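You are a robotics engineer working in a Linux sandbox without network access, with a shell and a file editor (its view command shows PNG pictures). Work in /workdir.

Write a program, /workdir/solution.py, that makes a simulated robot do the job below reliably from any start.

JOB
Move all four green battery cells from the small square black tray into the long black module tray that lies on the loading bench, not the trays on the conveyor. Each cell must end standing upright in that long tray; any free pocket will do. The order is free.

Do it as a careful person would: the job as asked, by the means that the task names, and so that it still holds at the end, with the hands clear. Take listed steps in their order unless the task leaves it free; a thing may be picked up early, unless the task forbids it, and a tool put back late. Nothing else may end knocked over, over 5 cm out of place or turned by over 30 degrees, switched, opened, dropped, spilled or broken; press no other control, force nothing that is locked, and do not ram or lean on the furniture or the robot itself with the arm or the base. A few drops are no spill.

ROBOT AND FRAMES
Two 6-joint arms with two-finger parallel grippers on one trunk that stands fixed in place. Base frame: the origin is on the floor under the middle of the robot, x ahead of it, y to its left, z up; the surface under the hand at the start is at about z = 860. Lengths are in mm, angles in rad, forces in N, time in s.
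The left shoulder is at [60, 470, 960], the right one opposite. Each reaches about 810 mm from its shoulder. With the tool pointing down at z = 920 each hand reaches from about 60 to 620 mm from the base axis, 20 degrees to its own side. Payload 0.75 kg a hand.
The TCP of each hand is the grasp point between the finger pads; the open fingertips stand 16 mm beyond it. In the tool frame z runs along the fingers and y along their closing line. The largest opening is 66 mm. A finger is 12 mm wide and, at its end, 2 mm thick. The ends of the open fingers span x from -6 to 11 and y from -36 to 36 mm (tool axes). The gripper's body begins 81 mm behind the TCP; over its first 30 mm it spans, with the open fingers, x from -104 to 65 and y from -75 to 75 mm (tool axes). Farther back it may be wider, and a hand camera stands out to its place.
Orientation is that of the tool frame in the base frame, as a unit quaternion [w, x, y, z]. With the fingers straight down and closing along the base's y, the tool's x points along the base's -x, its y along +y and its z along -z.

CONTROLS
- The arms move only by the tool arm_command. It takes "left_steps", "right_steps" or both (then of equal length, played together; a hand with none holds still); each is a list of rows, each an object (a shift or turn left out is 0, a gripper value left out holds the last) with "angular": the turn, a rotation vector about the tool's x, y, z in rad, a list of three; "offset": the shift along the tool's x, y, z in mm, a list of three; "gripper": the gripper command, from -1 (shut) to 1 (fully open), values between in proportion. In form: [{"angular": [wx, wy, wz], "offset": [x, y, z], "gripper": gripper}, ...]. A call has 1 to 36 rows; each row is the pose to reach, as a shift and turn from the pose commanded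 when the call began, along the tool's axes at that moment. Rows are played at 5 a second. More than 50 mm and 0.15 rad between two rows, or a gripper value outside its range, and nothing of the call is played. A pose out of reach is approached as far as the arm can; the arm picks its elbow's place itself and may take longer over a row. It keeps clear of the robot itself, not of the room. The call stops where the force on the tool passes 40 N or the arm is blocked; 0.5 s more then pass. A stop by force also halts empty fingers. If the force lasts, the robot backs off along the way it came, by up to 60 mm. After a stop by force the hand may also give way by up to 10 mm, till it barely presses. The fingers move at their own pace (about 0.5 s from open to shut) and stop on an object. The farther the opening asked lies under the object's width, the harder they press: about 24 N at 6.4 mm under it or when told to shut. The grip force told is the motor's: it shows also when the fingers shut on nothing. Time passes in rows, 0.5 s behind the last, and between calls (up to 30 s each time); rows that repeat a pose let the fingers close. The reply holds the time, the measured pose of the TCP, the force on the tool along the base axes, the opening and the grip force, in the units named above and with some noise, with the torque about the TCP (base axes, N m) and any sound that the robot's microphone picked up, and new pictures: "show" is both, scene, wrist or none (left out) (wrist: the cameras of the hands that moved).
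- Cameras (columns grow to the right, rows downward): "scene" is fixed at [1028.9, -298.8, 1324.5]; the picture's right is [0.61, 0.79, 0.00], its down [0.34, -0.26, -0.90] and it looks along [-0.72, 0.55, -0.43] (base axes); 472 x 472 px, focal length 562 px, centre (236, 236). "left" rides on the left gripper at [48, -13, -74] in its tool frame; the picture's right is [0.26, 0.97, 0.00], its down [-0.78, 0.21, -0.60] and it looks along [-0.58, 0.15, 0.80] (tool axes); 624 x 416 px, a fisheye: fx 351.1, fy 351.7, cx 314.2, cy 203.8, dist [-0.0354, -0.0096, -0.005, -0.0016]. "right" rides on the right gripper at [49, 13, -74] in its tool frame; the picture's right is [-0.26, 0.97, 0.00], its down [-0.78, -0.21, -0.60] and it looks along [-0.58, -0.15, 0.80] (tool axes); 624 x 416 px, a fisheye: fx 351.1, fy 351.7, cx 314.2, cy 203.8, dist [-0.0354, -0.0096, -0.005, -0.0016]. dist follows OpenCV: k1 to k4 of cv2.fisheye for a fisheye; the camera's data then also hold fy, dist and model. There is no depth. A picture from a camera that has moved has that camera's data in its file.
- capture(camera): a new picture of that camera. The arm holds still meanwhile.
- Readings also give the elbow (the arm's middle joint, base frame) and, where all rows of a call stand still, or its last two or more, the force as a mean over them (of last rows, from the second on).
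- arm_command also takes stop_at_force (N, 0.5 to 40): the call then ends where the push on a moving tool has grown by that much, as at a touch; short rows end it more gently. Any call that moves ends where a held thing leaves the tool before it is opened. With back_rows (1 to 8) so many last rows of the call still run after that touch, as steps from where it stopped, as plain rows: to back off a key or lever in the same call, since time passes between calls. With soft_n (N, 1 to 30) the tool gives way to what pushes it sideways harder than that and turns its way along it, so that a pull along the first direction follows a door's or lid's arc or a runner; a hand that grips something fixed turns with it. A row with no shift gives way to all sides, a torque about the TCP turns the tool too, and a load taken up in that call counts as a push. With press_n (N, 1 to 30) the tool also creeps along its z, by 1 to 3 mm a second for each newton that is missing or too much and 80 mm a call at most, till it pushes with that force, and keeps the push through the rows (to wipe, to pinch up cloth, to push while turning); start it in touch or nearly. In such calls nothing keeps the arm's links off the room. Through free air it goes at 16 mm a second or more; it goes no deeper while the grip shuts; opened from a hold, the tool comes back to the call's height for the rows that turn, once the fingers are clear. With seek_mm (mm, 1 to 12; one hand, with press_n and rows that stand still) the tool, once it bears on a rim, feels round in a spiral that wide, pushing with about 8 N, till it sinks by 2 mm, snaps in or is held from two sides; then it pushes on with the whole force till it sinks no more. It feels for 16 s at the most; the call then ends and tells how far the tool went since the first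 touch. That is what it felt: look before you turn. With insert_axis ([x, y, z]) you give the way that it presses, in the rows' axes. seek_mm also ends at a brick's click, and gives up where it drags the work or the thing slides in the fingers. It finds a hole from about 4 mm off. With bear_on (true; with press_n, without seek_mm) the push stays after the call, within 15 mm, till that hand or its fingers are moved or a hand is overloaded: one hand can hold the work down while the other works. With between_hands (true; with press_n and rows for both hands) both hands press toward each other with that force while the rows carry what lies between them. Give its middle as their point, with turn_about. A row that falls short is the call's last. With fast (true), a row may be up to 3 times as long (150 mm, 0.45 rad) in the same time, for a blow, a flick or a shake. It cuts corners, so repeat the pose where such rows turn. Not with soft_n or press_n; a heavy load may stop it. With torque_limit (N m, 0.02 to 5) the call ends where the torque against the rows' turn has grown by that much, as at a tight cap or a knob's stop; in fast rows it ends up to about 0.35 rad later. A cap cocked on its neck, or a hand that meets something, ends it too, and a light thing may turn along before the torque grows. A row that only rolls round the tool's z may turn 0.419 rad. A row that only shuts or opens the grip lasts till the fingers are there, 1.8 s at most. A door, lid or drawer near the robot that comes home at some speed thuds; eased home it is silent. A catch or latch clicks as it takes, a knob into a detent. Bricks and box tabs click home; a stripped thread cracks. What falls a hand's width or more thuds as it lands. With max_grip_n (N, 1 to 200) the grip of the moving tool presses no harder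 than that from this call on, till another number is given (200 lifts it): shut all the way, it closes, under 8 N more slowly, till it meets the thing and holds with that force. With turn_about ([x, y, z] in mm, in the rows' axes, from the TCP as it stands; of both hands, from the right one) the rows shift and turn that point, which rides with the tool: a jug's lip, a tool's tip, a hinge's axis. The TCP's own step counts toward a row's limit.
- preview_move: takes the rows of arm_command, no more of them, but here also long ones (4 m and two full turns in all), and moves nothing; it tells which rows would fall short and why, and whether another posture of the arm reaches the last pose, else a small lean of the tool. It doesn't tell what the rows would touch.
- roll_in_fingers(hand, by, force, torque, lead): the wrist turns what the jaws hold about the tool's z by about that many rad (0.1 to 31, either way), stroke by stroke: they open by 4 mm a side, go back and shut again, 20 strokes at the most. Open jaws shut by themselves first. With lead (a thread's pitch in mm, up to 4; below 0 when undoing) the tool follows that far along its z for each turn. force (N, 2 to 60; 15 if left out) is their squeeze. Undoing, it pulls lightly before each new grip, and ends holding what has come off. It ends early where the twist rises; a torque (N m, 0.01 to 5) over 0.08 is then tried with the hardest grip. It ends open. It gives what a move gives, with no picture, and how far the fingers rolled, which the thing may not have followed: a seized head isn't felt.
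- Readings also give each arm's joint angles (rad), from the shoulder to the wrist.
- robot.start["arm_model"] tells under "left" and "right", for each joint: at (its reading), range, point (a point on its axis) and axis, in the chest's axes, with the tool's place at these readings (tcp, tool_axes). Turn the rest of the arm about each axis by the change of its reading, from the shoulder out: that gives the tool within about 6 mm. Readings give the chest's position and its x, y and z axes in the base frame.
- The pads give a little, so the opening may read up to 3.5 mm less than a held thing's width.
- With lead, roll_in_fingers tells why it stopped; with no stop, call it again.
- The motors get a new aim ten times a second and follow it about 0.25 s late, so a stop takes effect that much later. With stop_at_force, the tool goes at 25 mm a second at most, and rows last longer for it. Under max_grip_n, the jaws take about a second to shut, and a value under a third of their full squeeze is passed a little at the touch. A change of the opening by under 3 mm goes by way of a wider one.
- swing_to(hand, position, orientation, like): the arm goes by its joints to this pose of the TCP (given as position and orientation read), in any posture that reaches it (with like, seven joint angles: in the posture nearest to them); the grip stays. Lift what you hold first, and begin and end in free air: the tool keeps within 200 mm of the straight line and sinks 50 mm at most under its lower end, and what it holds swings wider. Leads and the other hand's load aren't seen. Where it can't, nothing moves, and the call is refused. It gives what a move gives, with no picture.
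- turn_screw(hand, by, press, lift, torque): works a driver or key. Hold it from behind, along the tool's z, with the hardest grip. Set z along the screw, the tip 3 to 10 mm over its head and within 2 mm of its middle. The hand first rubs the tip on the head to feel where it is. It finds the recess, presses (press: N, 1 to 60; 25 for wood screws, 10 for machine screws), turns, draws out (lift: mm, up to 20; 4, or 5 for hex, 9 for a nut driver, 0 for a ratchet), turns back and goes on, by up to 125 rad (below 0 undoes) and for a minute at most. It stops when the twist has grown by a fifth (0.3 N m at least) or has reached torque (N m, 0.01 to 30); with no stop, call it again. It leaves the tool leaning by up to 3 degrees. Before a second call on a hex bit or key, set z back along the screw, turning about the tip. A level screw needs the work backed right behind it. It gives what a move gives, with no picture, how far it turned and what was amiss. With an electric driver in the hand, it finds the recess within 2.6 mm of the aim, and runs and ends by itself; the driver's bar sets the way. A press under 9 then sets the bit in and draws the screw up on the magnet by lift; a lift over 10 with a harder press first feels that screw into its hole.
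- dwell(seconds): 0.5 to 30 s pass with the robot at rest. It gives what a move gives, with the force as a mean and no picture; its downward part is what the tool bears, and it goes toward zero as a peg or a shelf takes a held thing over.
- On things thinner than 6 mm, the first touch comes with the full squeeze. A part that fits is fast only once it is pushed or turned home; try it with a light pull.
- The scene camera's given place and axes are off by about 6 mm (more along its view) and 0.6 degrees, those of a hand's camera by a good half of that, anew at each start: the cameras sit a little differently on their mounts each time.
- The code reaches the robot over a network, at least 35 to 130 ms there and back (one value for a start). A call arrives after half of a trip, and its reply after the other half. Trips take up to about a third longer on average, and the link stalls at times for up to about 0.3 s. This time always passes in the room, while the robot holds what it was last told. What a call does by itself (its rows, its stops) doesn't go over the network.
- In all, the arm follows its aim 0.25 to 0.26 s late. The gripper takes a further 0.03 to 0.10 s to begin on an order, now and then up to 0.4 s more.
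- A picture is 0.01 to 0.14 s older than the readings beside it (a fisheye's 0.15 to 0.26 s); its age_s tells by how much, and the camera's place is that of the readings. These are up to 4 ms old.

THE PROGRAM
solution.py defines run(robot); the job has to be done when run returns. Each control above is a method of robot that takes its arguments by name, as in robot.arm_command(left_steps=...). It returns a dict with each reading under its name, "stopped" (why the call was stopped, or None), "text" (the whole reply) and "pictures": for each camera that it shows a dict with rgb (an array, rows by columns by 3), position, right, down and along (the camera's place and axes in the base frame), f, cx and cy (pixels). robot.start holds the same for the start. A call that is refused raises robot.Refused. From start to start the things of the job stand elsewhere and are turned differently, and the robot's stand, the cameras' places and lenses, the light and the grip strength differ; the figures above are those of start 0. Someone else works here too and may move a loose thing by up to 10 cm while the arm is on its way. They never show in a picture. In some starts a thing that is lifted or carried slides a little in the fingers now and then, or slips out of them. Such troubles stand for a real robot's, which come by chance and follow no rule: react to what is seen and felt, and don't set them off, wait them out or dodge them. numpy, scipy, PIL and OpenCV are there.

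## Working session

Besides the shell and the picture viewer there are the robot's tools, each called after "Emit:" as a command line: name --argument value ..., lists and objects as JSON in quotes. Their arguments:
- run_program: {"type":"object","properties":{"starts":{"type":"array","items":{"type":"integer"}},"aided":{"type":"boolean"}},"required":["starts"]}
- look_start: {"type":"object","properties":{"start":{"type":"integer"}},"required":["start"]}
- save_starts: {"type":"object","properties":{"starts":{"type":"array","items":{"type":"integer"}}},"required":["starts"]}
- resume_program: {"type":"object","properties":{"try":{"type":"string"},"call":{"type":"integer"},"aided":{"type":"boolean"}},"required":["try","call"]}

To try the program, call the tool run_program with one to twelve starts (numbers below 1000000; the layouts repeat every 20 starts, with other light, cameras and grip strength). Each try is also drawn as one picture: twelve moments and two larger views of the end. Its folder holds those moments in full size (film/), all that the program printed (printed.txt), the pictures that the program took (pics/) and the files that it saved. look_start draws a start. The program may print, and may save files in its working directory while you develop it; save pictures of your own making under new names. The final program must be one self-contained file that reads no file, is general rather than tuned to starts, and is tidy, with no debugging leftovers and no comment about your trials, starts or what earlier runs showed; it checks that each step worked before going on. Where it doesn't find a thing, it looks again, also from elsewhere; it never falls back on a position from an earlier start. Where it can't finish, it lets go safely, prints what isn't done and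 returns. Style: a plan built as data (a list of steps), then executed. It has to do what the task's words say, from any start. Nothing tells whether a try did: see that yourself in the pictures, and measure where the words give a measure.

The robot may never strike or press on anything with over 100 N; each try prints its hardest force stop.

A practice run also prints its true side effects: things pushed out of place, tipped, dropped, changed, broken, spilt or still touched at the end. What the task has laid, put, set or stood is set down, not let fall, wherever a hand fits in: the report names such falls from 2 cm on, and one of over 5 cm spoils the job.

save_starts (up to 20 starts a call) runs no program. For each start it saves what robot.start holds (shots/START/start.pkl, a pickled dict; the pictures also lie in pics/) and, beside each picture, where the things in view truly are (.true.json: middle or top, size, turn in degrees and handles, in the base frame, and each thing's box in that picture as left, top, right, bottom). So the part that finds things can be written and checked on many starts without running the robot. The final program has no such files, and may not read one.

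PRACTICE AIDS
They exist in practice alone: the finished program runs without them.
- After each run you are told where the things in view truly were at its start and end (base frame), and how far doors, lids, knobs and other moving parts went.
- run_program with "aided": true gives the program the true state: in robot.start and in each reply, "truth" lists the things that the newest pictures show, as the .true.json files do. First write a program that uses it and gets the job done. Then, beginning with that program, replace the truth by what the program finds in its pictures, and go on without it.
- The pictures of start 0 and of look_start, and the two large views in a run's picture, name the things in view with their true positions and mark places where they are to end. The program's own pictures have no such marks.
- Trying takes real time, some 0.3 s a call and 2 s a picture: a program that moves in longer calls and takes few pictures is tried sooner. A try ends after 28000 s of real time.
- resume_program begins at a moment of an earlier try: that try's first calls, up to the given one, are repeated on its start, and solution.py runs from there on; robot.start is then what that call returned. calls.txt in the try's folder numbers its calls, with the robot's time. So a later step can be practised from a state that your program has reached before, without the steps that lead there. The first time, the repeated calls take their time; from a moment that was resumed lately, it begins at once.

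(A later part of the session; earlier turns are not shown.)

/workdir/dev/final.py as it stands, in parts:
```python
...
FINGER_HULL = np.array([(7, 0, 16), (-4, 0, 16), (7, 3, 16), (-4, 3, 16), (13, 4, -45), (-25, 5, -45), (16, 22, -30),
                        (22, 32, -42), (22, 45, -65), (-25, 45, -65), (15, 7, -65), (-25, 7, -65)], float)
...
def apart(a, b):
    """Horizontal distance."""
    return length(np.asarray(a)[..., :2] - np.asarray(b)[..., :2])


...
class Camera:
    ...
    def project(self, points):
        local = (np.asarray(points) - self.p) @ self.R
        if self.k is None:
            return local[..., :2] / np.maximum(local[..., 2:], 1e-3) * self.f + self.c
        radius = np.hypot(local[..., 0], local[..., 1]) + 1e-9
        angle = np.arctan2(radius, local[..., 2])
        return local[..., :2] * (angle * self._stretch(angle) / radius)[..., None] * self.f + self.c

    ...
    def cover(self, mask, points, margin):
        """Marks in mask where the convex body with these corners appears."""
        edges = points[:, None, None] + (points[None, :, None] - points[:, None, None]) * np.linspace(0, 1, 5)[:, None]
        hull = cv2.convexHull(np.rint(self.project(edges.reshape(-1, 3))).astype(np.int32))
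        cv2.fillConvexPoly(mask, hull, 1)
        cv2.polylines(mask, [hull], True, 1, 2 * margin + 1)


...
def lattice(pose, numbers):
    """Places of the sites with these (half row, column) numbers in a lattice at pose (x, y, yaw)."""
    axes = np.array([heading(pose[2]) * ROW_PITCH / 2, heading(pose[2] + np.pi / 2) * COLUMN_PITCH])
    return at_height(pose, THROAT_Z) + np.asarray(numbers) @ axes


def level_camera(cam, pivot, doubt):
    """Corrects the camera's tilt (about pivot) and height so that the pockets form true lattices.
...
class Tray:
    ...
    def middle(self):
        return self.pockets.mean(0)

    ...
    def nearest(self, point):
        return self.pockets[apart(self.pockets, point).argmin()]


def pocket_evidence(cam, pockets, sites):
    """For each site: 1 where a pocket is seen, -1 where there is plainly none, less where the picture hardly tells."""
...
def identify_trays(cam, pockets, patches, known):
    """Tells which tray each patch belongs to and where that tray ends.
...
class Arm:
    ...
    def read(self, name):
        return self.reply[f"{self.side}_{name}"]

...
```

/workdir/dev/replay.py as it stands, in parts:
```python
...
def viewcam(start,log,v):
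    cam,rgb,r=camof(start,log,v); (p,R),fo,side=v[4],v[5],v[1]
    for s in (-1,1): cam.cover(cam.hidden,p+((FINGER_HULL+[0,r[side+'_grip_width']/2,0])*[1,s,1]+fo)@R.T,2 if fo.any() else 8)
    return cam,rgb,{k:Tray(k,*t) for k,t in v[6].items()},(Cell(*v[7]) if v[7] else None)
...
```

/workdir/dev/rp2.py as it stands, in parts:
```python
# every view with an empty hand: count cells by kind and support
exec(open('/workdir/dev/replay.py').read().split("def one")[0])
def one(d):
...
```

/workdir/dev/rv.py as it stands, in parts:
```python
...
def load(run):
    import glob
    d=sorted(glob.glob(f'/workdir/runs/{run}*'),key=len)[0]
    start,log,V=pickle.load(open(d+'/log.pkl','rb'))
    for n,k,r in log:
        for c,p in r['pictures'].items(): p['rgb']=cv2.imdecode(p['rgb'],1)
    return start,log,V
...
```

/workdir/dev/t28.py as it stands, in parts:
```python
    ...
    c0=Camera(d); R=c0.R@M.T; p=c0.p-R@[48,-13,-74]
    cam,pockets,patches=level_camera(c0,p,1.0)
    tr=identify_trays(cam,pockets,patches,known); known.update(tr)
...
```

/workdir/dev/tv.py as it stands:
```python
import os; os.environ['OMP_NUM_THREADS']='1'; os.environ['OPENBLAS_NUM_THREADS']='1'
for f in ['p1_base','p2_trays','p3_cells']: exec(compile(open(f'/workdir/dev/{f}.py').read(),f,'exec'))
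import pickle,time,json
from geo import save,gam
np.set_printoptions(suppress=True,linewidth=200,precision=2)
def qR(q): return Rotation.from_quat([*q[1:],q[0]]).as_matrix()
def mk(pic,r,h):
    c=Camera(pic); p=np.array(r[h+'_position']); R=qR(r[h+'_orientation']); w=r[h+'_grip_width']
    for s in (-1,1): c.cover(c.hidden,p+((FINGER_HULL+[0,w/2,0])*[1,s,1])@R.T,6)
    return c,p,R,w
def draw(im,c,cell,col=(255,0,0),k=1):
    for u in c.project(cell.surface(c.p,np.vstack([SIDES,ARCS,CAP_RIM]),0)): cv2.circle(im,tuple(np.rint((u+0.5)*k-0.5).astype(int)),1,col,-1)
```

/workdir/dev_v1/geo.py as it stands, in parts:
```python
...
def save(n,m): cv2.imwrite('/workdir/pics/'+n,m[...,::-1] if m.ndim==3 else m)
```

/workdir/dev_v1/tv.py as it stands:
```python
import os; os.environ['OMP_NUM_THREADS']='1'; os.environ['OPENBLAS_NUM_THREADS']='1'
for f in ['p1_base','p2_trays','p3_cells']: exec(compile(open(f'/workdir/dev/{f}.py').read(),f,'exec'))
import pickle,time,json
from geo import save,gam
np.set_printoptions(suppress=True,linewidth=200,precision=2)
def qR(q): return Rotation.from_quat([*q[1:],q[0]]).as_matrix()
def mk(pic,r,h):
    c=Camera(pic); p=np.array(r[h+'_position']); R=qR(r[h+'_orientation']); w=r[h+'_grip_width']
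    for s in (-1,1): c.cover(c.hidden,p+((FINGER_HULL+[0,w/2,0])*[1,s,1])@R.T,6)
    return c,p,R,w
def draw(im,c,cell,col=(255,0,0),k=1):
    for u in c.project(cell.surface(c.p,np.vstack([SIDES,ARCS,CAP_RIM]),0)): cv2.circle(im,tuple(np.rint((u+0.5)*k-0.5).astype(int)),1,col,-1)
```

View /workdir/pics/rv.png

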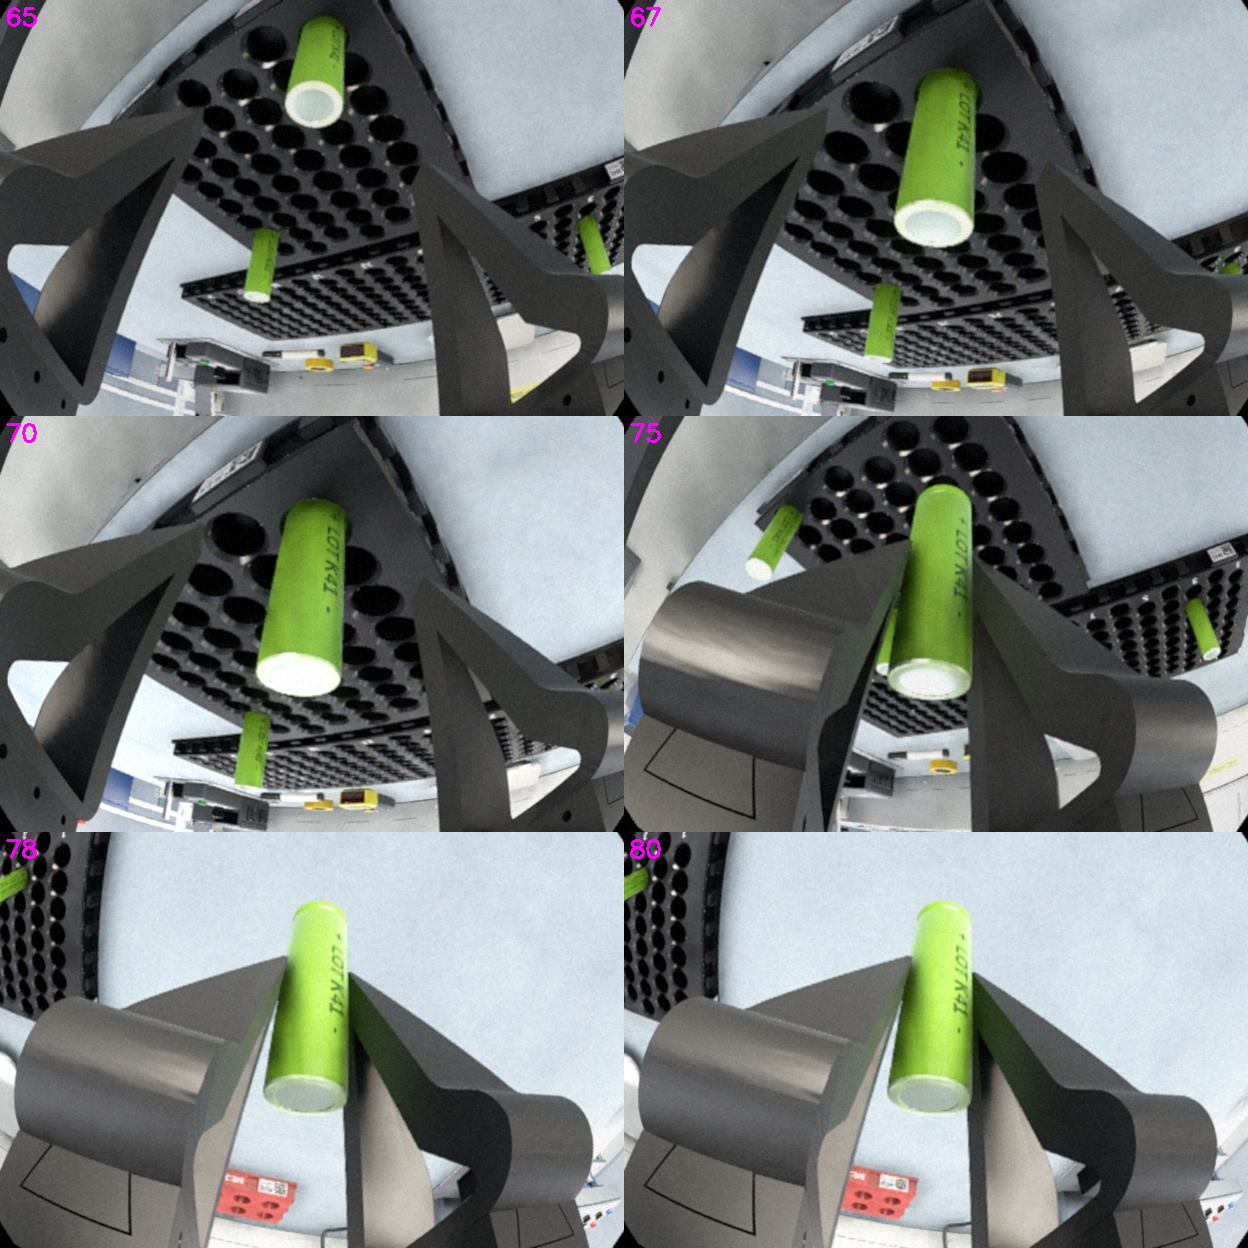

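```bash
cd /workdir/dev; export OMP_NUM_THREADS=1 OPENBLAS_NUM_THREADS=1; ls ../shots | head -30 | tr '\n' ' '; ls ../shots/7 ../shots/7/pics; cat ../shots/7/pics/*scene.true.json | head -c 900; echo; cat rv.py; grep "look #" ../runs/022_start1047/trace.txt | cut -c1-110 | head -50
```

```text
0 1 10 11 12 13 14 15 16 17 18 19 2 3 4 5 6 7 8 9 ../shots/7:
pics
start.pkl

../shots/7/pics:
000_left.json
000_left.png
000_left.true.json
000_right.json
000_right.png
000_right.true.json
000_scene.json
000_scene.png
000_scene.true.json
{"time_s": 0.0, "things": [{"name": "green battery cell", "centre": [467.0, 176.0, 898.0], "size": [18.0, 18.0, 65.0], "yaw": 180.0, "tilt": 0, "foot_top_z": [866.0, 931.0], "box": [257, 249, 270, 288]}, {"name": "module tray", "top": [615.0, 115.0, 866.0], "size": [180.0, 500.0], "yaw": 180.0}, {"name": "green battery cell", "centre": [343.0, 176.0, 898.0], "size": [18.0, 18.0, 65.0], "yaw": 180.0, "tilt": 0, "foot_top_z": [866.0, 931.0], "box": [265, 227, 277, 261]}, {"name": "green battery cell", "centre": [456.0, 53.0, 898.0], "size": [18.0, 18.0, 65.0], "yaw": -180.0, "tilt": 0, "foot_top_z": [866.0, 931.0], "box": [176, 243, 189, 280]}, {"name": "green battery cell", "centre": [333.0, 53.0, 898.0], "size": [18.0, 18.0, 65.0], "yaw": 180.0, "tilt": 0, "foot_top_z": [866.0, 931.0], "box": [194, 222, 205, 255]}, {"name": "spare tray", "centre": [410.0, 115.0, 870.0], "size": [192.0, 1
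# replay views of a run: python rv.py RUN call1 call2 ...
import sys
exec(open('/workdir/dev/tv.py').read())
def load(run):
    import glob
    d=sorted(glob.glob(f'/workdir/runs/{run}*'),key=len)[0]
    start,log,V=pickle.load(open(d+'/log.pkl','rb'))
    for n,k,r in log:
        for c,p in r['pictures'].items(): p['rgb']=cv2.imdecode(p['rgb'],1)
    return start,log,V
def camof(start,log,v):
    n,side,p,R=v[:4]
    r=log[n-1][2] if n else start
    return Camera(r['pictures'][side]).at(p,R), r['pictures'][side]['rgb'], r
if __name__=='__main__':
    start,log,V=load(sys.argv[1])
    ims=[]
    for n in map(int,sys.argv[2:]):
        vs=[v for v in V if v[0]==n]
        if vs:
            v=vs[0]; cam,rgb,r=camof(start,log,v)
            im=gam(rgb).copy()
            for k,(yaw,pk) in v[6].items():
                for u in cam.project(pk): cv2.circle(im,tuple(np.rint(u).astype(int).tolist()),2,(255,255,0),-1)
            if v[7] is not None: draw(im,cam,Cell(*v[7]))
        else:
            im=gam(list(log[n-1][2]['pictures'].values())[0]['rgb']).copy(); im=cv2.resize(im,(624,416))
        cv2.putText(im,str(n),(5,25),0,0.8,(255,0,255),2); ims.append(im)
    while len(ims)%2: ims.append(ims[0]*0)
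    save('rv.png',np.vstack([np.hstack(ims[i:i+2]) for i in range(0,len(ims),2)]))
  look #0 l 110 {'long': [616.0, 118.0], 'square': [390.0, 115.0]} rise -1.3 [-1.5 -0.2 -0. ]
  look #0 r 86 {'long': [618.0, 112.0], 'square': [393.0, 118.0]} rise 3.0 [-1.5  1.3 -0. ]
  look #4 l 132 {'long': [614.0, 119.0], 'square': [409.0, 116.0]} rise -1.8 [-1.6 -0.2 -0. ]
  look #9 l 122 {'long': [615.0, 118.0], 'square': [410.0, 115.0]} rise -2.5 [-1.5 -0.3 -0. ]
  look #12 l 87 {'long': [616.0, 119.0], 'square': [411.0, 115.0]} rise -2.4 [-1.6 -0.3 -0. ]
  look #14 l 32 {'square': [411.0, 115.0], 'long': [616.0, 120.0]} rise -2.3 [-1.7 -0.2  0. ]
  look #16 l 26 {'square': [411.0, 115.0], 'long': [616.0, 120.0]} rise -2.3 [-1.7 -0.1  0. ]
  look #20 l 62 {'long': [616.0, 119.0], 'square': [410.0, 115.0]} rise -2.5 [-1.5 -0.4 -0. ] held [-0.8  0.4 
  look #22 l 60 {'long': [617.0, 116.0]} rise -1.6 [-1.8 -0.2 -0. ] held [-0.7  0.4  2.2] [-7.4 -0.3] 0.83
  look #25 l 50 {'long': [617.0, 117.0]} rise -2.1 [-1.7  0.1 -0. ] held [-1.2  0.7  2. ] [-7.2 -0.5] 0.84
  look #27 l 40 {'long': [617.0, 117.0]} rise -2.3 [-1.7  0.1 -0. ] held [-0.8  0.3  1.6] [-7.1 -0.5] 0.85
  look #44 l 29 {'long': [618.0, 117.0]} rise -2.5 [-1.6 -0.1 -0. ] held [-1.4  0.5  1.8] [-6.7 -0.8] 0.78
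  look #48 l 59 {'long': [616.0, 117.0], 'square': [411.0, 114.0]} rise -1.5 [-1.7 -0.  -0. ]
  look #51 l 114 {'long': [616.0, 121.0], 'square': [410.0, 118.0]} rise -2.0 [-1.7 -0.3 -0. ]
  look #54 l 44 {'square': [411.0, 119.0]} rise -1.7 [-1.9 -0.4 -0. ]
  look #56 l 15 {'square': [412.0, 120.0]} rise -1.8 [-1.7 -0.1 -0. ]
  look #58 l 9 {} rise -1.8 [-1.7 -0.1 -0. ]
  look #62 l 65 {'long': [616.0, 124.0], 'square': [410.0, 119.0]} rise -1.6 [-1.7 -0.4 -0.1] held [0.4 0.4 1.
  look #64 l 43 {'long': [618.0, 116.0]} rise -1.7 [-1.9 -0.3 -0.1] held [-0.5  0.4  3.3] [-16.2   1. ] 0.80
  look #66 l 69 {'long': [618.0, 116.0]} rise -1.6 [-1.8 -0.2 -0.1] held [-1.2  0.4  4.5] [-16.8   1. ] 0.79
  look #69 l 46 {'long': [620.0, 116.0]} rise -1.7 [-1.9 -0.2 -0. ] held [-0.1  0.4  2.6] [-15.5   0.5] 0.82
  look #71 l 30 {'long': [620.0, 116.0]} rise -1.9 [-1.9 -0.2 -0. ] held [-0.1  0.4  2.3] [-15.5   0.6] 0.83
  look #87 l 13 {'long': [621.0, 116.0]} rise -1.8 [-1.8  0.1 -0.1] held [-0.5  0.6  2.5] [-15.8  -0.2] 0.74
  look #91 l 64 {'long': [617.0, 116.0]} rise -1.6 [-1.8 -0.  -0.1]
  look #94 l 107 {'long': [614.0, 119.0], 'square': [408.0, 118.0]} rise -2.1 [-1.5 -0.2 -0.1]
  look #97 l 48 {'long': [613.0, 120.0]} rise -2.5 [-1.7 -0.4 -0. ]
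  look #99 l 22 {'long': [614.0, 122.0]} rise -2.0 [-1.7 -0.6 -0. ]
  look #101 l 16 {'square': [408.0, 117.0]} rise -1.8 [-1.4 -0.5 -0.1]
  look #105 l 54 {'long': [612.0, 169.0]} rise -1.7 [-1.5 -0.4 -0.1] held [0.8 0.7 1.6] [-14.4  -0.4] 0.80
  look #107 l 44 {'long': [618.0, 116.0]} rise -2.0 [-1.8 -0.3 -0.1] held [0.3 0.6 2.5] [-15.2   0.1] 0.82
  look #109 l 74 {'long': [615.0, 117.0]} rise -2.1 [-1.6 -0.1 -0.1] held [0.6 0.6 1.8] [-15.  -0.] 0.81
  look #112 l 53 {'long': [616.0, 117.0]} rise -2.1 [-1.7 -0.3 -0.1] held [0.9 0.7 1.5] [-14.4  -0.2] 0.78
  look #114 l 43 {'long': [616.0, 117.0]} rise -2.2 [-1.7 -0.2 -0.1] held [0.5 0.5 1.1] [-14.4  -0.2] 0.82
  look #129 l 21 {'long': [617.0, 118.0]} rise -2.2 [-1.7 -0.2 -0.1] held [-0.   0.8  1.5] [-13.7  -0.6] 0.78
  look #133 l 69 {'long': [614.0, 117.0]} rise -1.3 [-1.3 -0.1 -0.1]
  look #136 l 91 {'square': [407.0, 120.0], 'long': [614.0, 121.0]} rise -1.3 [-1.4 -0.3 -0.1]
  look #139 l 40 {'square': [406.0, 122.0]} rise -1.3 [-1.4 -0.4 -0.1]
  look #141 l 20 {'square': [407.0, 122.0]} rise -1.6 [-1.4 -0.4 -0.1]
  look #143 l 16 {'square': [407.0, 122.0]} rise -1.7 [-1.4 -0.4 -0.1]
  look #147 l 78 {'long': [613.0, 124.0], 'square': [407.0, 122.0]} rise -1.7 [-1.6 -0.5 -0. ] held [-0.2  1.1
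  look #149 l 36 {'long': [617.0, 116.0]} rise -1.7 [-1.7  0.  -0. ] held [-1.8  0.8  5.6] [-16.7   1.5] 0.71
  look #151 l 82 {'long': [617.0, 116.0]} rise -1.9 [-1.8 -0.2 -0. ] held [-0.5  0.8  3.2] [-15.1   0.7] 0.76
  look #153 l 78 {'long': [615.0, 118.0]} rise -1.9 [-1.7 -0.1 -0.1] held [0.2 0.9 2. ] [-14.6   0.5] 0.72
  look #156 l 41 {'long': [614.0, 118.0]} rise -2.4 [-1.6 -0.3 -0.1] held [0.1 0.7 2.2] [-14.6   0.5] 0.79
  look #158 l 27 {'long': [614.0, 118.0]} rise -2.1 [-1.6 -0.3 -0.1] held [0.6 0.6 2.2] [-14.6   0.4] 0.78
  look #171 l 17 {'long': [614.0, 118.0]} rise -2.1 [-1.5 -0.3 -0.1] held [0.2 0.7 1.9] [-14.   0.] 0.74
  look #175 l 93 {'long': [614.0, 118.0]} rise -2.1 [-1.5 -0.2 -0.1]
  look #179 l 94 {'long': [615.0, 118.0], 'square': [409.0, 118.0]} rise -1.9 [-1.7 -0.1 -0.1]
```

```bash
cd /workdir/dev; export OMP_NUM_THREADS=1 OPENBLAS_NUM_THREADS=1; cat > t29.py <<'EOF'
import glob,json,pickle,sys,numpy as np
def truth(n):
    T={}
    for f in glob.glob(f'/workdir/shots/{n%20}/pics/*.true.json'):
        for t in json.load(open(f))['things']:
            if t['name']=='module tray': T['long']=np.array((t.get('top') or t['centre'])[:2])
            if t['name']=='spare tray': T['square']=np.array(t['centre'][:2])
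    return T
if __name__=='__main__':
    tot=bad=0
    for d in sorted(d for a in sys.argv[1:] for d in glob.glob('/workdir/runs/'+a+'*')):
        T=truth(int(d.split('start')[1])); start,log,V=pickle.load(open(d+'/log.pkl','rb'))
        for v in V:
            for k,(yaw,pk) in v[6].items():
                e=pk.mean(0)[:2]-T[k]; tot+=1
                if np.hypot(*e)>38 and v[0]: bad+=1; print(d[-13:],v[0],k,e.round(),'z %.0f'%v[4][0][2],'held' if v[7] else '')
    print(tot,bad)
EOF
python3 t29.py 015 016 017 018 022 | tail -70
python3 - <<'EOF'
import re
s=open('t28.py').read()
s=s.replace("    cam,pockets,patches=level_camera(c0,p,1.0)","""    w=17 if (25<=n<=52 or n>=75) else 38 if n==57 else 66
    for sd in (-1,1): c0.cover(c0.hidden,p+((FINGER_HULL+[0,w/2,0])*[1,sd,1])@R.T,6)
    cam,pockets,patches=level_camera(c0,p,1.0)""")
open('t28.py','w').write(s)
EOF
python3 t28.py
```

```text
ns/015_start3 124 long [   3. -101.] z 1005 held
ns/015_start7 88 long [ 3. 54.] z 1009 held
ns/016_start9 98 long [ -13. -158.] z 1001 held
ns/017_start1 177 long [-1. 43.] z 1005 held
s/017_start19 92 long [ 3. 60.] z 1004 held
ns/017_start5 36 long [ -1. -41.] z 1022 
ns/017_start5 39 long [ -1. -42.] z 959 
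ns/017_start5 47 long [ -1. -43.] z 1001 held
ns/017_start5 243 long [-4. 53.] z 933 held
ns/017_start5 252 long [-4. 54.] z 914 held
ns/017_start5 254 long [-4. 54.] z 921 held
ns/017_start5 267 long [-4. 54.] z 902 held
s/018_start27 68 long [ 31. -61.] z 1001 held
s/018_start27 106 long [-5. 57.] z 1005 held
s/018_start27 108 long [-1. 52.] z 1009 held
022_start1047 105 long [-3. 54.] z 997 held
2716 16
0 [ 335.7  250.6 1061.9] tool lean 1.7 110 {'long': [616.0, 118.0], 'square': [390.0, 115.0]} 
5 [ 379.6  182.8 1057.9] tool lean 0.7 130 {'long': [614.0, 119.0], 'square': [409.0, 116.0]} 
9 [ 320.   469.7 1000.4] tool lean 2.2 15 {} 
11 [ 433.5  203.4 1017.1] tool lean 1.0 119 {'long': [615.0, 118.0], 'square': [410.0, 115.0]} 
15 [469.3 176.1 962.3] tool lean 8.3 83 {'long': [615.0, 119.0], 'square': [410.0, 115.0]} 
17 [470.1 176.9 918.3] tool lean 7.7 37 {'long': [616.0, 119.0], 'square': [411.0, 115.0]} 
20 [469.6 178.4 906.4] tool lean 7.5 31 {'square': [411.0, 115.0], 'long': [616.0, 119.0]} 
25 [ 468.8  179.2 1000.9] tool lean 7.0 62 {'long': [615.0, 118.0], 'square': [410.0, 115.0]} held [ 0.9 -1.3 -1.4] lean 7.3 sup 0.83
27 [ 584.4  328.9 1014.7] tool lean 0.4 59 {'long': [617.0, 116.0]} held [ 0.5 -1.2 -0.3] lean 8.1 sup 0.76
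31 [569.7 300.9 955.5] tool lean 8.1 39 {'long': [617.0, 116.0]} held [ 0.8 -1.3 -1.2] lean 7.4 sup 0.83
33 [569.8 298.9 935.6] tool lean 8.3 32 {'long': [618.0, 117.0]} 
52 [570.1 301.8 903.4] tool lean 9.5 20 {'long': [619.0, 117.0]} 
57 [ 533.2  312.3 1013.9] tool lean 0.4 54 {'long': [617.0, 116.0], 'square': [412.0, 114.0]} 
61 [ 312.6  207.1 1021.3] tool lean 0.9 115 {'long': [615.0, 121.0], 'square': [410.0, 118.0]} 
65 [345.1 179.7 962.5] tool lean 16.0 41 {'square': [410.0, 119.0]} 
67 [343.4 178.6 917.6] tool lean 15.9 10 {'square': [411.0, 119.0]} 
70 [344.9 179.8 908.8] tool lean 15.5 14 {'square': [412.0, 119.0]} 
75 [ 342.4  181.  1000.7] tool lean 15.7 68 {'long': [615.0, 122.0], 'square': [409.0, 119.0]} held [ 1.9 -1.6  2. ] lean 15.1 sup 0.79
78 [ 544.2  533.9 1004.4] tool lean 1.2 23 {'long': [622.0, 115.0]} held [ 0.8 -1.2  3.9] lean 16.1 sup 0.82
80 [ 544.3  535.7 1009.4] tool lean 0.7 24 {'long': [622.0, 115.0]} held [ 0.9 -1.3  3.8] lean 16.0 sup 0.79
```

```bash
cd /workdir/dev; export OMP_NUM_THREADS=1 OPENBLAS_NUM_THREADS=1; cat > t30.py <<'EOF'
exec(open('/workdir/dev/replay.py').read().split("def one")[0])
ims=[]
for a in sys.argv[1:]:
    run,n=a.split(':'); n=int(n)
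    start,log,V=load(run)
    i=[i for i,v in enumerate(V) if v[0]==n][0]; known={}
    for v in V[:i]: known.update({k:Tray(k,*t) for k,t in v[6].items()})
    cam,rgb,trays,held=viewcam(start,log,V[i])
    cam,pockets,patches=level_camera(cam,V[i][4][0],0.05)
    tr=identify_trays(cam,pockets,patches,known)
    print(a,[(len(nu),np.ptp(nu,axis=0).tolist(),lattice(po,nu).mean(0)[:2].round().tolist()) for po,nu in patches],'known',known['long'].middle[:2].round(),'now',{k:t.middle[:2].round() for k,t in tr.items()},'live',trays['long'].middle[:2].round())
    im=gam(rgb).copy(); t=known['long']; sites=t.pockets+(tr['long'].nearest(t.nearest(cam.p))-t.nearest(cam.p) if 'long' in tr and apart(tr['long'].nearest(t.nearest(cam.p)),t.nearest(cam.p))<12 else 0)
    ev=pocket_evidence(cam,pockets,sites)
    for u,e in zip(cam.project(sites),ev): cv2.circle(im,tuple(np.rint(u).astype(int).tolist()),2,(0,255,0) if e>0 else (255,0,0) if e<0 else (255,255,0),-1)
    for po,nu in patches:
        for u in cam.project(lattice(po,nu)): cv2.circle(im,tuple(np.rint(u).astype(int).tolist()),5,(0,255,255),1)
    cv2.putText(im,a,(5,25),0,0.7,(255,0,255),2); ims.append(im)
while len(ims)%2: ims.append(ims[0]*0)
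save('rv.png',np.vstack([np.hstack(ims[i:i+2]) for i in range(0,len(ims),2)]))
EOF
python3 t30.py 016_start9:98 015_start3:124 022_start1047:105 018_start27:68 018_start27:106 017_start5:243
```

```text
016_start9:98 [(50, [15, 7], [597.0, -145.0])] known [610. -82.] now {'long': array([609., -78.])} live [ 598. -225.]
015_start3:124 [(57, [15, 8], [513.0, -146.0])] known [516. -98.] now {'long': array([ 518., -195.])} live [ 518. -195.]
022_start1047:105 [(48, [15, 7], [600.0, 142.0])] known [614. 122.] now {'long': array([612., 169.])} live [612. 169.]
018_start27:68 [(21, [13, 5], [594.0, 294.0]), (24, [13, 6], [626.0, -36.0]), (15, [13, 5], [373.0, 139.0])] known [615. 128.] now {'long': array([644., 104.]), 'square': array([406., 123.])} live [646.  54.]
018_start27:106 [(51, [15, 7], [602.0, 158.0])] known [613. 124.] now {'long': array([610., 172.])} live [610. 172.]
017_start5:243 [(20, [14, 8], [495.0, 244.0])] known [511. 150.] now {'long': array([511., 199.])} live [511. 199.]
```

View /workdir/pics/rv.png

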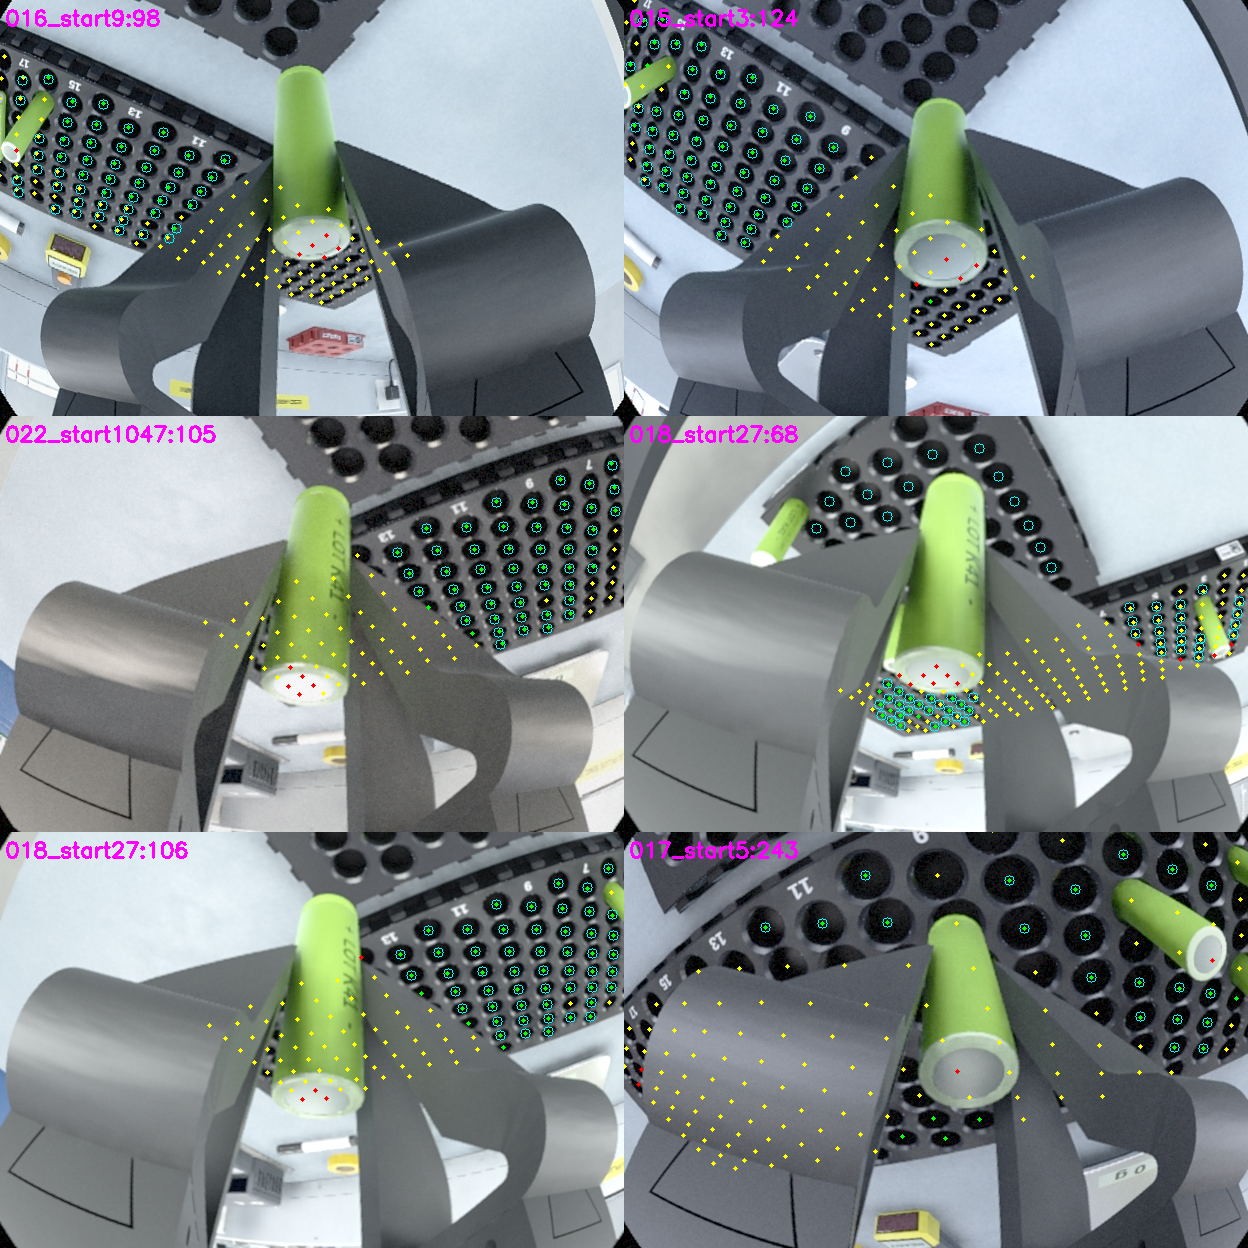

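```bash
cd /workdir/dev && cat p1_base.py p2_trays.py
```

```text
"""Moves four battery cells from the square tray into pockets of the long tray.

The arms are soft and their readings are some degrees off, so all fine work goes by the hand cameras:
the lattice of pockets in each picture gives the camera's true tilt and height, and a cylinder fitted
to a cell's outline gives the cell's pose, in a pocket, lying loose or between the fingers.
A survey yields a plan, a list of steps; a step that fails its check leads to a new survey and plan.

Lengths are in mm, angles in rad.
"""
import copy
from contextlib import suppress
from dataclasses import dataclass
from functools import cached_property

import cv2
import numpy as np
from scipy import ndimage
from scipy.spatial import cKDTree
from scipy.spatial.transform import Rotation

# The parts.
BENCH_Z = 860.0
FLOOR_Z = BENCH_Z + 6.0               # of a pocket
TRAY_TOP_Z = BENCH_Z + 20.0
THROAT_Z = TRAY_TOP_Z - 2.8           # where a pocket's chamfer ends and its dark bore begins
HIDDEN_Z = THROAT_Z - 1.2             # a cell in a pocket is seen down to here
POCKET_R = 9.3
ROW_PITCH, COLUMN_PITCH = 20.6, 24.7  # neighbouring columns are staggered by half a row
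ROWS, COLUMNS = 8, {"square": 6, "long": 20}
TRAY_SIZE = {"square": (192.0, 188.0), "long": (192.0, 534.0)}
CELL_COUNT, CELL_R, CELL_LENGTH = 4, 9.0, 65.0

# The gripper, in tool axes. A finger's y counts outward from its pad.
FULL_OPENING = 66.0
TIP_CORNER = np.array([7.0, 0.0, 16.0])
PAD_MIDDLE = np.array([2.0, 0.0, 6.0])
FINGER_HULL = np.array([(7, 0, 16), (-4, 0, 16), (7, 3, 16), (-4, 3, 16), (13, 4, -45), (-25, 5, -45), (16, 22, -30),
                        (22, 32, -42), (22, 45, -65), (-25, 45, -65), (15, 7, -65), (-25, 7, -65)], float)

# The work.
TRAVEL_Z = 1000.0                     # the hand, and a cell hanging from it, pass over standing cells
LOOKOUT_Z = 1060.0
GRIP_DEPTH = 30.0                     # from a cell's top down to the pads' middle
NARROW_OPENING = 38.0                 # to let go among other cells, or to come round a lying one
AIM_SHORT = 0.6                       # of a pocket's axis, since the arm gives way forward under load
CELL_SPACING = 57.0                   # leaves room for the fingers between placed cells
LEANS = np.radians([0, 8, 16, 24, 32, 40])
LEAN_BACK, LEAN_MOST = np.radians([-33, 66])  # beyond these the gripper's body would meet the bench
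ROUNDS = 20

UP = np.array([0.0, 0.0, 1.0])
FLAT = np.array([1.0, 1.0, 0.0])


class Trouble(Exception):
    """A step did not pass its check."""


# ---------------------------------------------------------------- geometry

def length(v):
    return np.linalg.norm(v, axis=-1)


def apart(a, b):
    """Horizontal distance."""
    return length(np.asarray(a)[..., :2] - np.asarray(b)[..., :2])


def unit(v):
    return v / np.maximum(length(v)[..., None], 1e-9)


def at_height(point, z):
    return point * FLAT + z * UP


def turn(rotvec):
    return Rotation.from_rotvec(rotvec).as_matrix()


def rotvec_of(matrix):
    return Rotation.from_matrix(matrix).as_rotvec()


def heading(angle):
    return np.stack([np.cos(angle), np.sin(angle), np.zeros_like(angle)], -1)


def bearing(v):
    return np.arctan2(v[1], v[0])


def tool_axes(yaw, lean):
    """The tool facing along yaw, its camera behind it, its fingers leaning forward from straight down."""
    return turn(yaw * UP) @ turn([0, -lean, 0]) @ np.diag([-1.0, 1.0, -1.0])


def grid(*axes):
    """All combinations of the values, a row each."""
    return np.stack(np.meshgrid(*axes, indexing="ij"), -1).reshape(-1, len(axes))


def thinned(places, spacing):
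    """The places without those that lie within spacing of an earlier one."""
    kept = []
    for place in places:
        if all(apart(place, other) > spacing for other in kept):
            kept.append(place)
    return kept


def robust_fit(misses, x, slack, tolerances):
    """Least squares over misses(x) that slights those beyond each tolerance in turn.

    slack tells how far x may plausibly be from 0."""
    x, firmness = np.array(x, float), np.diag(0.5 / np.asarray(slack, float)) ** 2
    for tolerance in tolerances:
        now = misses(x)
        slopes = np.array([misses(x + nudge) - now for nudge in 1e-4 * np.eye(len(x))]) / 1e-4
        step = np.zeros_like(x)
        for _ in range(5):
            weighted = slopes / (1 + ((now + step @ slopes) / tolerance) ** 2)
            step = -np.linalg.solve(weighted @ slopes.T + firmness, weighted @ now + firmness @ x)
        x += step
    return x


# ---------------------------------------------------------------- cameras

class Camera:
    """A picture with its lens and its pose (p, R)."""

    def __init__(self, picture):
        self.p = np.array(picture["position"], float)
        self.R = Rotation.from_matrix(np.column_stack([picture[k] for k in ("right", "down", "along")])).as_matrix()
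        self.f = np.array([picture["f"], picture.get("fy", picture["f"])])
        self.c = np.array([picture["cx"], picture["cy"]])
        self.k = np.array(picture["dist"]) if picture.get("model") == "fisheye" else None
        rgb = picture["rgb"].astype(np.float32)
        self.size = np.array(rgb.shape[1::-1])
        self.grey = rgb.mean(2)
        self.shade = np.log(self.grey + 10)
        self.lime = rgb[..., 1] - rgb[..., 2]
        red, green, blue = np.moveaxis(cv2.GaussianBlur(rgb, (0, 0), 0.7), 2, 0)
        self.green = (green - blue > 0.33 * green + 8) & (green - red > 0.2 * (green - blue)) & (red > 0.4 * green)
        pale = (green - np.maximum(red, blue) > 0.08 * green + 6) & (green > 90)  # a cell that mirrors the light bench
        self.greenish = self.green | pale
        self.hidden = np.zeros(self.green.shape, np.uint8)

    def at(self, p, R):
        moved = copy.copy(self)
        moved.p, moved.R = p, R
        return moved

    def _stretch(self, angle):
        return np.polyval([*self.k[::-1], 1.0], np.minimum(angle, 1.25) ** 2)

    def project(self, points):
        local = (np.asarray(points) - self.p) @ self.R
        if self.k is None:
            return local[..., :2] / np.maximum(local[..., 2:], 1e-3) * self.f + self.c
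        radius = np.hypot(local[..., 0], local[..., 1]) + 1e-9
        angle = np.arctan2(radius, local[..., 2])
        return local[..., :2] * (angle * self._stretch(angle) / radius)[..., None] * self.f + self.c

    def rays(self, pixels):
        xy = (np.asarray(pixels, float) - self.c) / self.f
        if self.k is None:
            return unit(np.concatenate([xy, np.ones_like(xy[..., :1])], -1)) @ self.R.T
        radius = angle = length(xy)[..., None] + 1e-9
        for _ in range(8):
            angle = radius / self._stretch(angle)
        return np.concatenate([xy * np.sin(angle) / radius, np.cos(angle)], -1) @ self.R.T

    def on_level(self, pixels, z):
        rays = self.rays(pixels)
        return self.p + rays * ((z - self.p[2]) / np.minimum(rays[..., 2:], -0.05))

    def sample(self, image, pixels):
        return ndimage.map_coordinates(image, [pixels[..., 1], pixels[..., 0]], output=float, order=1, mode="nearest")

    def pick(self, mask, pixels):
        index = np.clip(np.rint(pixels), 0, self.size - 1).astype(int)
        return mask[index[..., 1], index[..., 0]] > 0

    def inside(self, pixels):
        return ((pixels >= 1) & (pixels <= self.size - 2)).all(-1)

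    def clear(self, pixels):
        return self.inside(pixels) & ~self.pick(self.hidden, pixels)

    def cover(self, mask, points, margin):
        """Marks in mask where the convex body with these corners appears."""
        edges = points[:, None, None] + (points[None, :, None] - points[:, None, None]) * np.linspace(0, 1, 5)[:, None]
        hull = cv2.convexHull(np.rint(self.project(edges.reshape(-1, 3))).astype(np.int32))
        cv2.fillConvexPoly(mask, hull, 1)
        cv2.polylines(mask, [hull], True, 1, 2 * margin + 1)


# ---------------------------------------------------------------- seeing trays

def find_pockets(cam):
    """Centres of the empty pockets in view: dark discs of the right size at tray height."""
    footprint = cam.on_level(grid(*(np.linspace(0, n - 1, 12) for n in cam.size)), THROAT_Z)[:, :2]
    reach = min(2.2 * (cam.p[2] - THROAT_Z), 420.0)
    low, high = np.maximum(footprint.min(0), cam.p[:2] - reach), np.minimum(footprint.max(0), cam.p[:2] + reach)
    if (high - low).min() < 40:
        return np.zeros((0, 3))
    step = 1.3
    xs, ys = np.meshgrid(np.arange(low[0], high[0], step), np.arange(low[1], high[1], step), indexing="ij")
    level = np.dstack([xs, ys, np.full_like(xs, THROAT_Z)])
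    pixels = cam.project(level).astype(np.float32)
    plan_view = cv2.remap(cam.shade, pixels, None, cv2.INTER_LINEAR)

    radius = np.hypot(*np.mgrid[-9:10, -9:10]) * step
    weight = (radius < POCKET_R + 2) / (radius < POCKET_R + 2).sum()
    disc = np.tanh((radius - POCKET_R + 0.4) / 0.9)
    disc -= (disc * weight).sum()
    disc /= np.sqrt((disc ** 2 * weight).sum())

    def smear(image, kernel):
        return cv2.filter2D(image.astype(np.float32), -1, kernel.astype(np.float32))

    variance = smear(plan_view ** 2, weight) - smear(plan_view, weight) ** 2
    match = smear(plan_view, weight * disc) / np.sqrt(np.maximum(variance, 0) + 0.002)
    match[smear(cam.inside(pixels), weight) < 0.99] = 0
    centres = level[(match == cv2.dilate(match, np.ones((11, 11)))) & (match > 0.42)]
    return fit_rims(cam, centres) if len(centres) else centres


def fit_rims(cam, centres):
    """Shifts each centre to the middle of the rim round it, and drops those without a round rim."""
    spokes, radii = heading(np.arange(32) * np.pi / 16), np.arange(6.0, 12.1, 0.2)
    design = spokes + UP
    centres = centres.copy()
    for _ in range(2):
        profile = cam.sample(cam.shade, cam.project(centres[:, None, None] + spokes[:, None] * radii[:, None]))
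        rim = radii[ndimage.gaussian_filter1d(profile, 2, axis=2, order=1, mode="nearest").argmax(2)]
        weight = np.ones_like(rim)
        for _ in range(4):
            normal = design.T @ (weight[..., None] * design)
            circle = np.linalg.solve(normal, ((weight * rim) @ design)[..., None])[..., 0]
            weight = 1 / (1 + ((rim - circle @ design.T) / 0.5) ** 2)
        centres += circle * FLAT
    return centres[weight.mean(1) > 0.58]


HOPS = np.array([(2, 0), (-2, 0), (0, 2), (0, -2)] + [(rows, side) for rows in (1, -1, 3, -3) for side in (1, -1)])


def link_pockets(pockets):
    """Groups pockets into patches of lattice: (members, their (half row, column) numbers, yaw)."""
    if len(pockets) < 8:
        return []
    xy = pockets[:, :2]
    tree = cKDTree(xy)
    steps = xy[tree.query(xy, 2)[1][:, 1]] - xy
    free, patches = set(range(len(xy))), []
    for seed in np.argsort([-len(near) for near in tree.query_ball_point(xy, 45)]):
        along = steps[seed]
        if seed not in free or not 0.78 < length(along) / ROW_PITCH < 1.22:
            continue
        across = np.array([-along[1], along[0]]) * COLUMN_PITCH / ROW_PITCH
        numbers, queue = {seed: np.zeros(2, int)}, [seed]
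        for here in queue:
            for hop, miss, there in zip(HOPS, *tree.query(xy[here] + HOPS @ [along / 2, across])):
                if miss < 4.2 and there in free and there not in numbers:
                    numbers[there] = numbers[here] + hop
                    queue.append(there)
        if len(queue) >= 8:
            free -= set(queue)
            patches.append((np.array(queue), np.array(list(numbers.values())), bearing(along)))
    return patches


def lattice(pose, numbers):
    """Places of the sites with these (half row, column) numbers in a lattice at pose (x, y, yaw)."""
    axes = np.array([heading(pose[2]) * ROW_PITCH / 2, heading(pose[2] + np.pi / 2) * COLUMN_PITCH])
    return at_height(pose, THROAT_Z) + np.asarray(numbers) @ axes


def level_camera(cam, pivot, doubt):
    """Corrects the camera's tilt (about pivot) and height so that the pockets form true lattices.

    doubt, up to 1, tells how far the given pose may be off.
    Gives the camera, the pockets and the patches as (pose, numbers); without patches the camera is unchanged."""
    guess = cam

    def posed(x):
        tilt = turn(x[:3] * FLAT)
        return guess.at(pivot + tilt @ (guess.p - pivot) + x[2] * UP, tilt @ guess.R)

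    def misses(x):
        sites = [lattice(pose, numbers) for (_, numbers, _), pose in zip(patches, x[3:].reshape(-1, 3))]
        return ((posed(x).project(np.vstack(sites)) - pixels[linked]) * trust).ravel()

    for _ in range(3):
        pockets = find_pockets(cam)
        patches = link_pockets(pockets)
        if not patches:
            return guess, pockets, []
        pixels, linked = cam.project(pockets), np.concatenate([members for members, _, _ in patches])
        trust = np.sqrt(length(pockets[linked] - cam.p) / 200)[:, None]
        start = [0, 0, 0] + [v for members, _, yaw in patches for v in (*pockets[members[0], :2], yaw)]
        slack = [0.1 * doubt, 0.1 * doubt, 15 * doubt] + [1e5] * 3 * len(patches)
        best = robust_fit(misses, start, slack, (50, 10, 2, 0.8, 0.4))
        before, cam = cam, posed(best)
        if length(rotvec_of(cam.R @ before.R.T)) < 0.02 and abs(cam.p[2] - before.p[2]) < 5:
            break
    pockets, good = cam.on_level(pixels, THROAT_Z), []
    for (members, numbers, _), pose in zip(patches, best[3:].reshape(-1, 3)):
        fits = apart(lattice(pose, numbers), pockets[members]) < 1.2
        if fits.sum() >= 8 and fits.mean() > 0.7:
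            good.append((pose, numbers[fits]))
    return (cam if good else guess), pockets, good


def pocket_numbers(kind):
    """(half row, column) numbers of a tray's pockets, counted from its first."""
    row, column = grid(range(ROWS), range(COLUMNS[kind])).T
    return np.column_stack([2 * row + column % 2, column])


@dataclass
class Tray:
    kind: str
    yaw: float
    pockets: np.ndarray

    @property
    def middle(self):
        return self.pockets.mean(0)

    def margins(self, points):
        """How far the points lie within the tray's long sides and within its ends."""
        return np.array(TRAY_SIZE[self.kind]) / 2 - np.abs((points - self.middle) @ turn(self.yaw * UP))[..., :2]

    def covers(self, point, beyond=0.0):
        return self.margins(point).min(-1) > -beyond

    def nearest(self, point):
        return self.pockets[apart(self.pockets, point).argmin()]


def pocket_evidence(cam, pockets, sites):
    """For each site: 1 where a pocket is seen, -1 where there is plainly none, less where the picture hardly tells."""
    spokes = heading(np.arange(12) * np.pi / 6)
    bore, rim = (cam.project(sites[:, None] + radius * spokes) for radius in (6.0, POCKET_R + 2))
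    near_cell = cv2.dilate(cam.green.astype(np.uint8), np.ones((15, 15)))
    in_view = (cam.clear(rim) & ~cam.pick(near_cell, rim)).all(1) & (apart(sites, cam.p) < 2 * (cam.p[2] - THROAT_Z))
    flat = np.median(cam.sample(cam.shade, rim), 1) - np.median(cam.sample(cam.shade, bore), 1) < 0.1
    miss = cKDTree(pockets).query(sites)[0]
    return np.select([miss < 2, (4 < miss) & (miss < 13), in_view & flat], [1.0, -1.0, -1.0], 0.0)


def identify_trays(cam, pockets, patches, known):
    """Tells which tray each patch belongs to and where that tray ends.

    Where the picture leaves it open, the trays known from earlier pictures decide."""
    def plainest_first(patch):
        return np.ptp(patch[1][:, 1]) < COLUMNS["square"], -len(patch[1])

    trays = {}
    for pose, numbers in sorted(patches, key=plainest_first):
        if any(tray.covers(lattice(pose, numbers)).mean() > 0.5 for tray in trays.values()):
            continue
        low, high = numbers.min(0) - [18, 22], numbers.max(0) + [19, 23]
        sites = lattice(pose, grid(range(low[0], high[0]), range(low[1], high[1])))
        evidence = pocket_evidence(cam, pockets, sites)
        for other in trays.values():
            evidence[other.covers(sites, POCKET_R)] = -1
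        penalty = np.where(evidence > 0, -0.15, -evidence).reshape(high - low)
        penalty[tuple((numbers - low).T)] = -2
        choices = []
        for kind in sorted(set(COLUMNS) - set(trays)):
            window = pocket_numbers(kind)
            firsts = grid(*(range(a - 2, b + 3) for a, b in zip(numbers.max(0) - window.max(0), numbers.min(0))))
            windows = firsts[firsts.sum(1) % 2 == 0][:, None] + window
            if len(windows):
                middles = lattice(pose, windows.mean(1))
                drift = (apart(middles, known[kind].middle) if kind in known
                         else 60 + 0.03 * apart(middles, lattice(pose, numbers.mean(0))))
                mismatch = 2 * len(numbers) + penalty[tuple(np.moveaxis(windows - low, 2, 0))].sum(1)
                cost = mismatch + np.minimum(drift, 150) / 30
                choices.append((cost.min(), Tray(kind, pose[2], lattice(pose, windows[cost.argmin()]))))
        choices.sort(key=lambda choice: choice[0])
        (least, tray), (rival, _) = (choices + [(np.inf, None)] * 2)[:2]
        if least < 8 + len(numbers) / 4 and rival > least + 1.5:
            trays[tray.kind] = tray
    return trays
```

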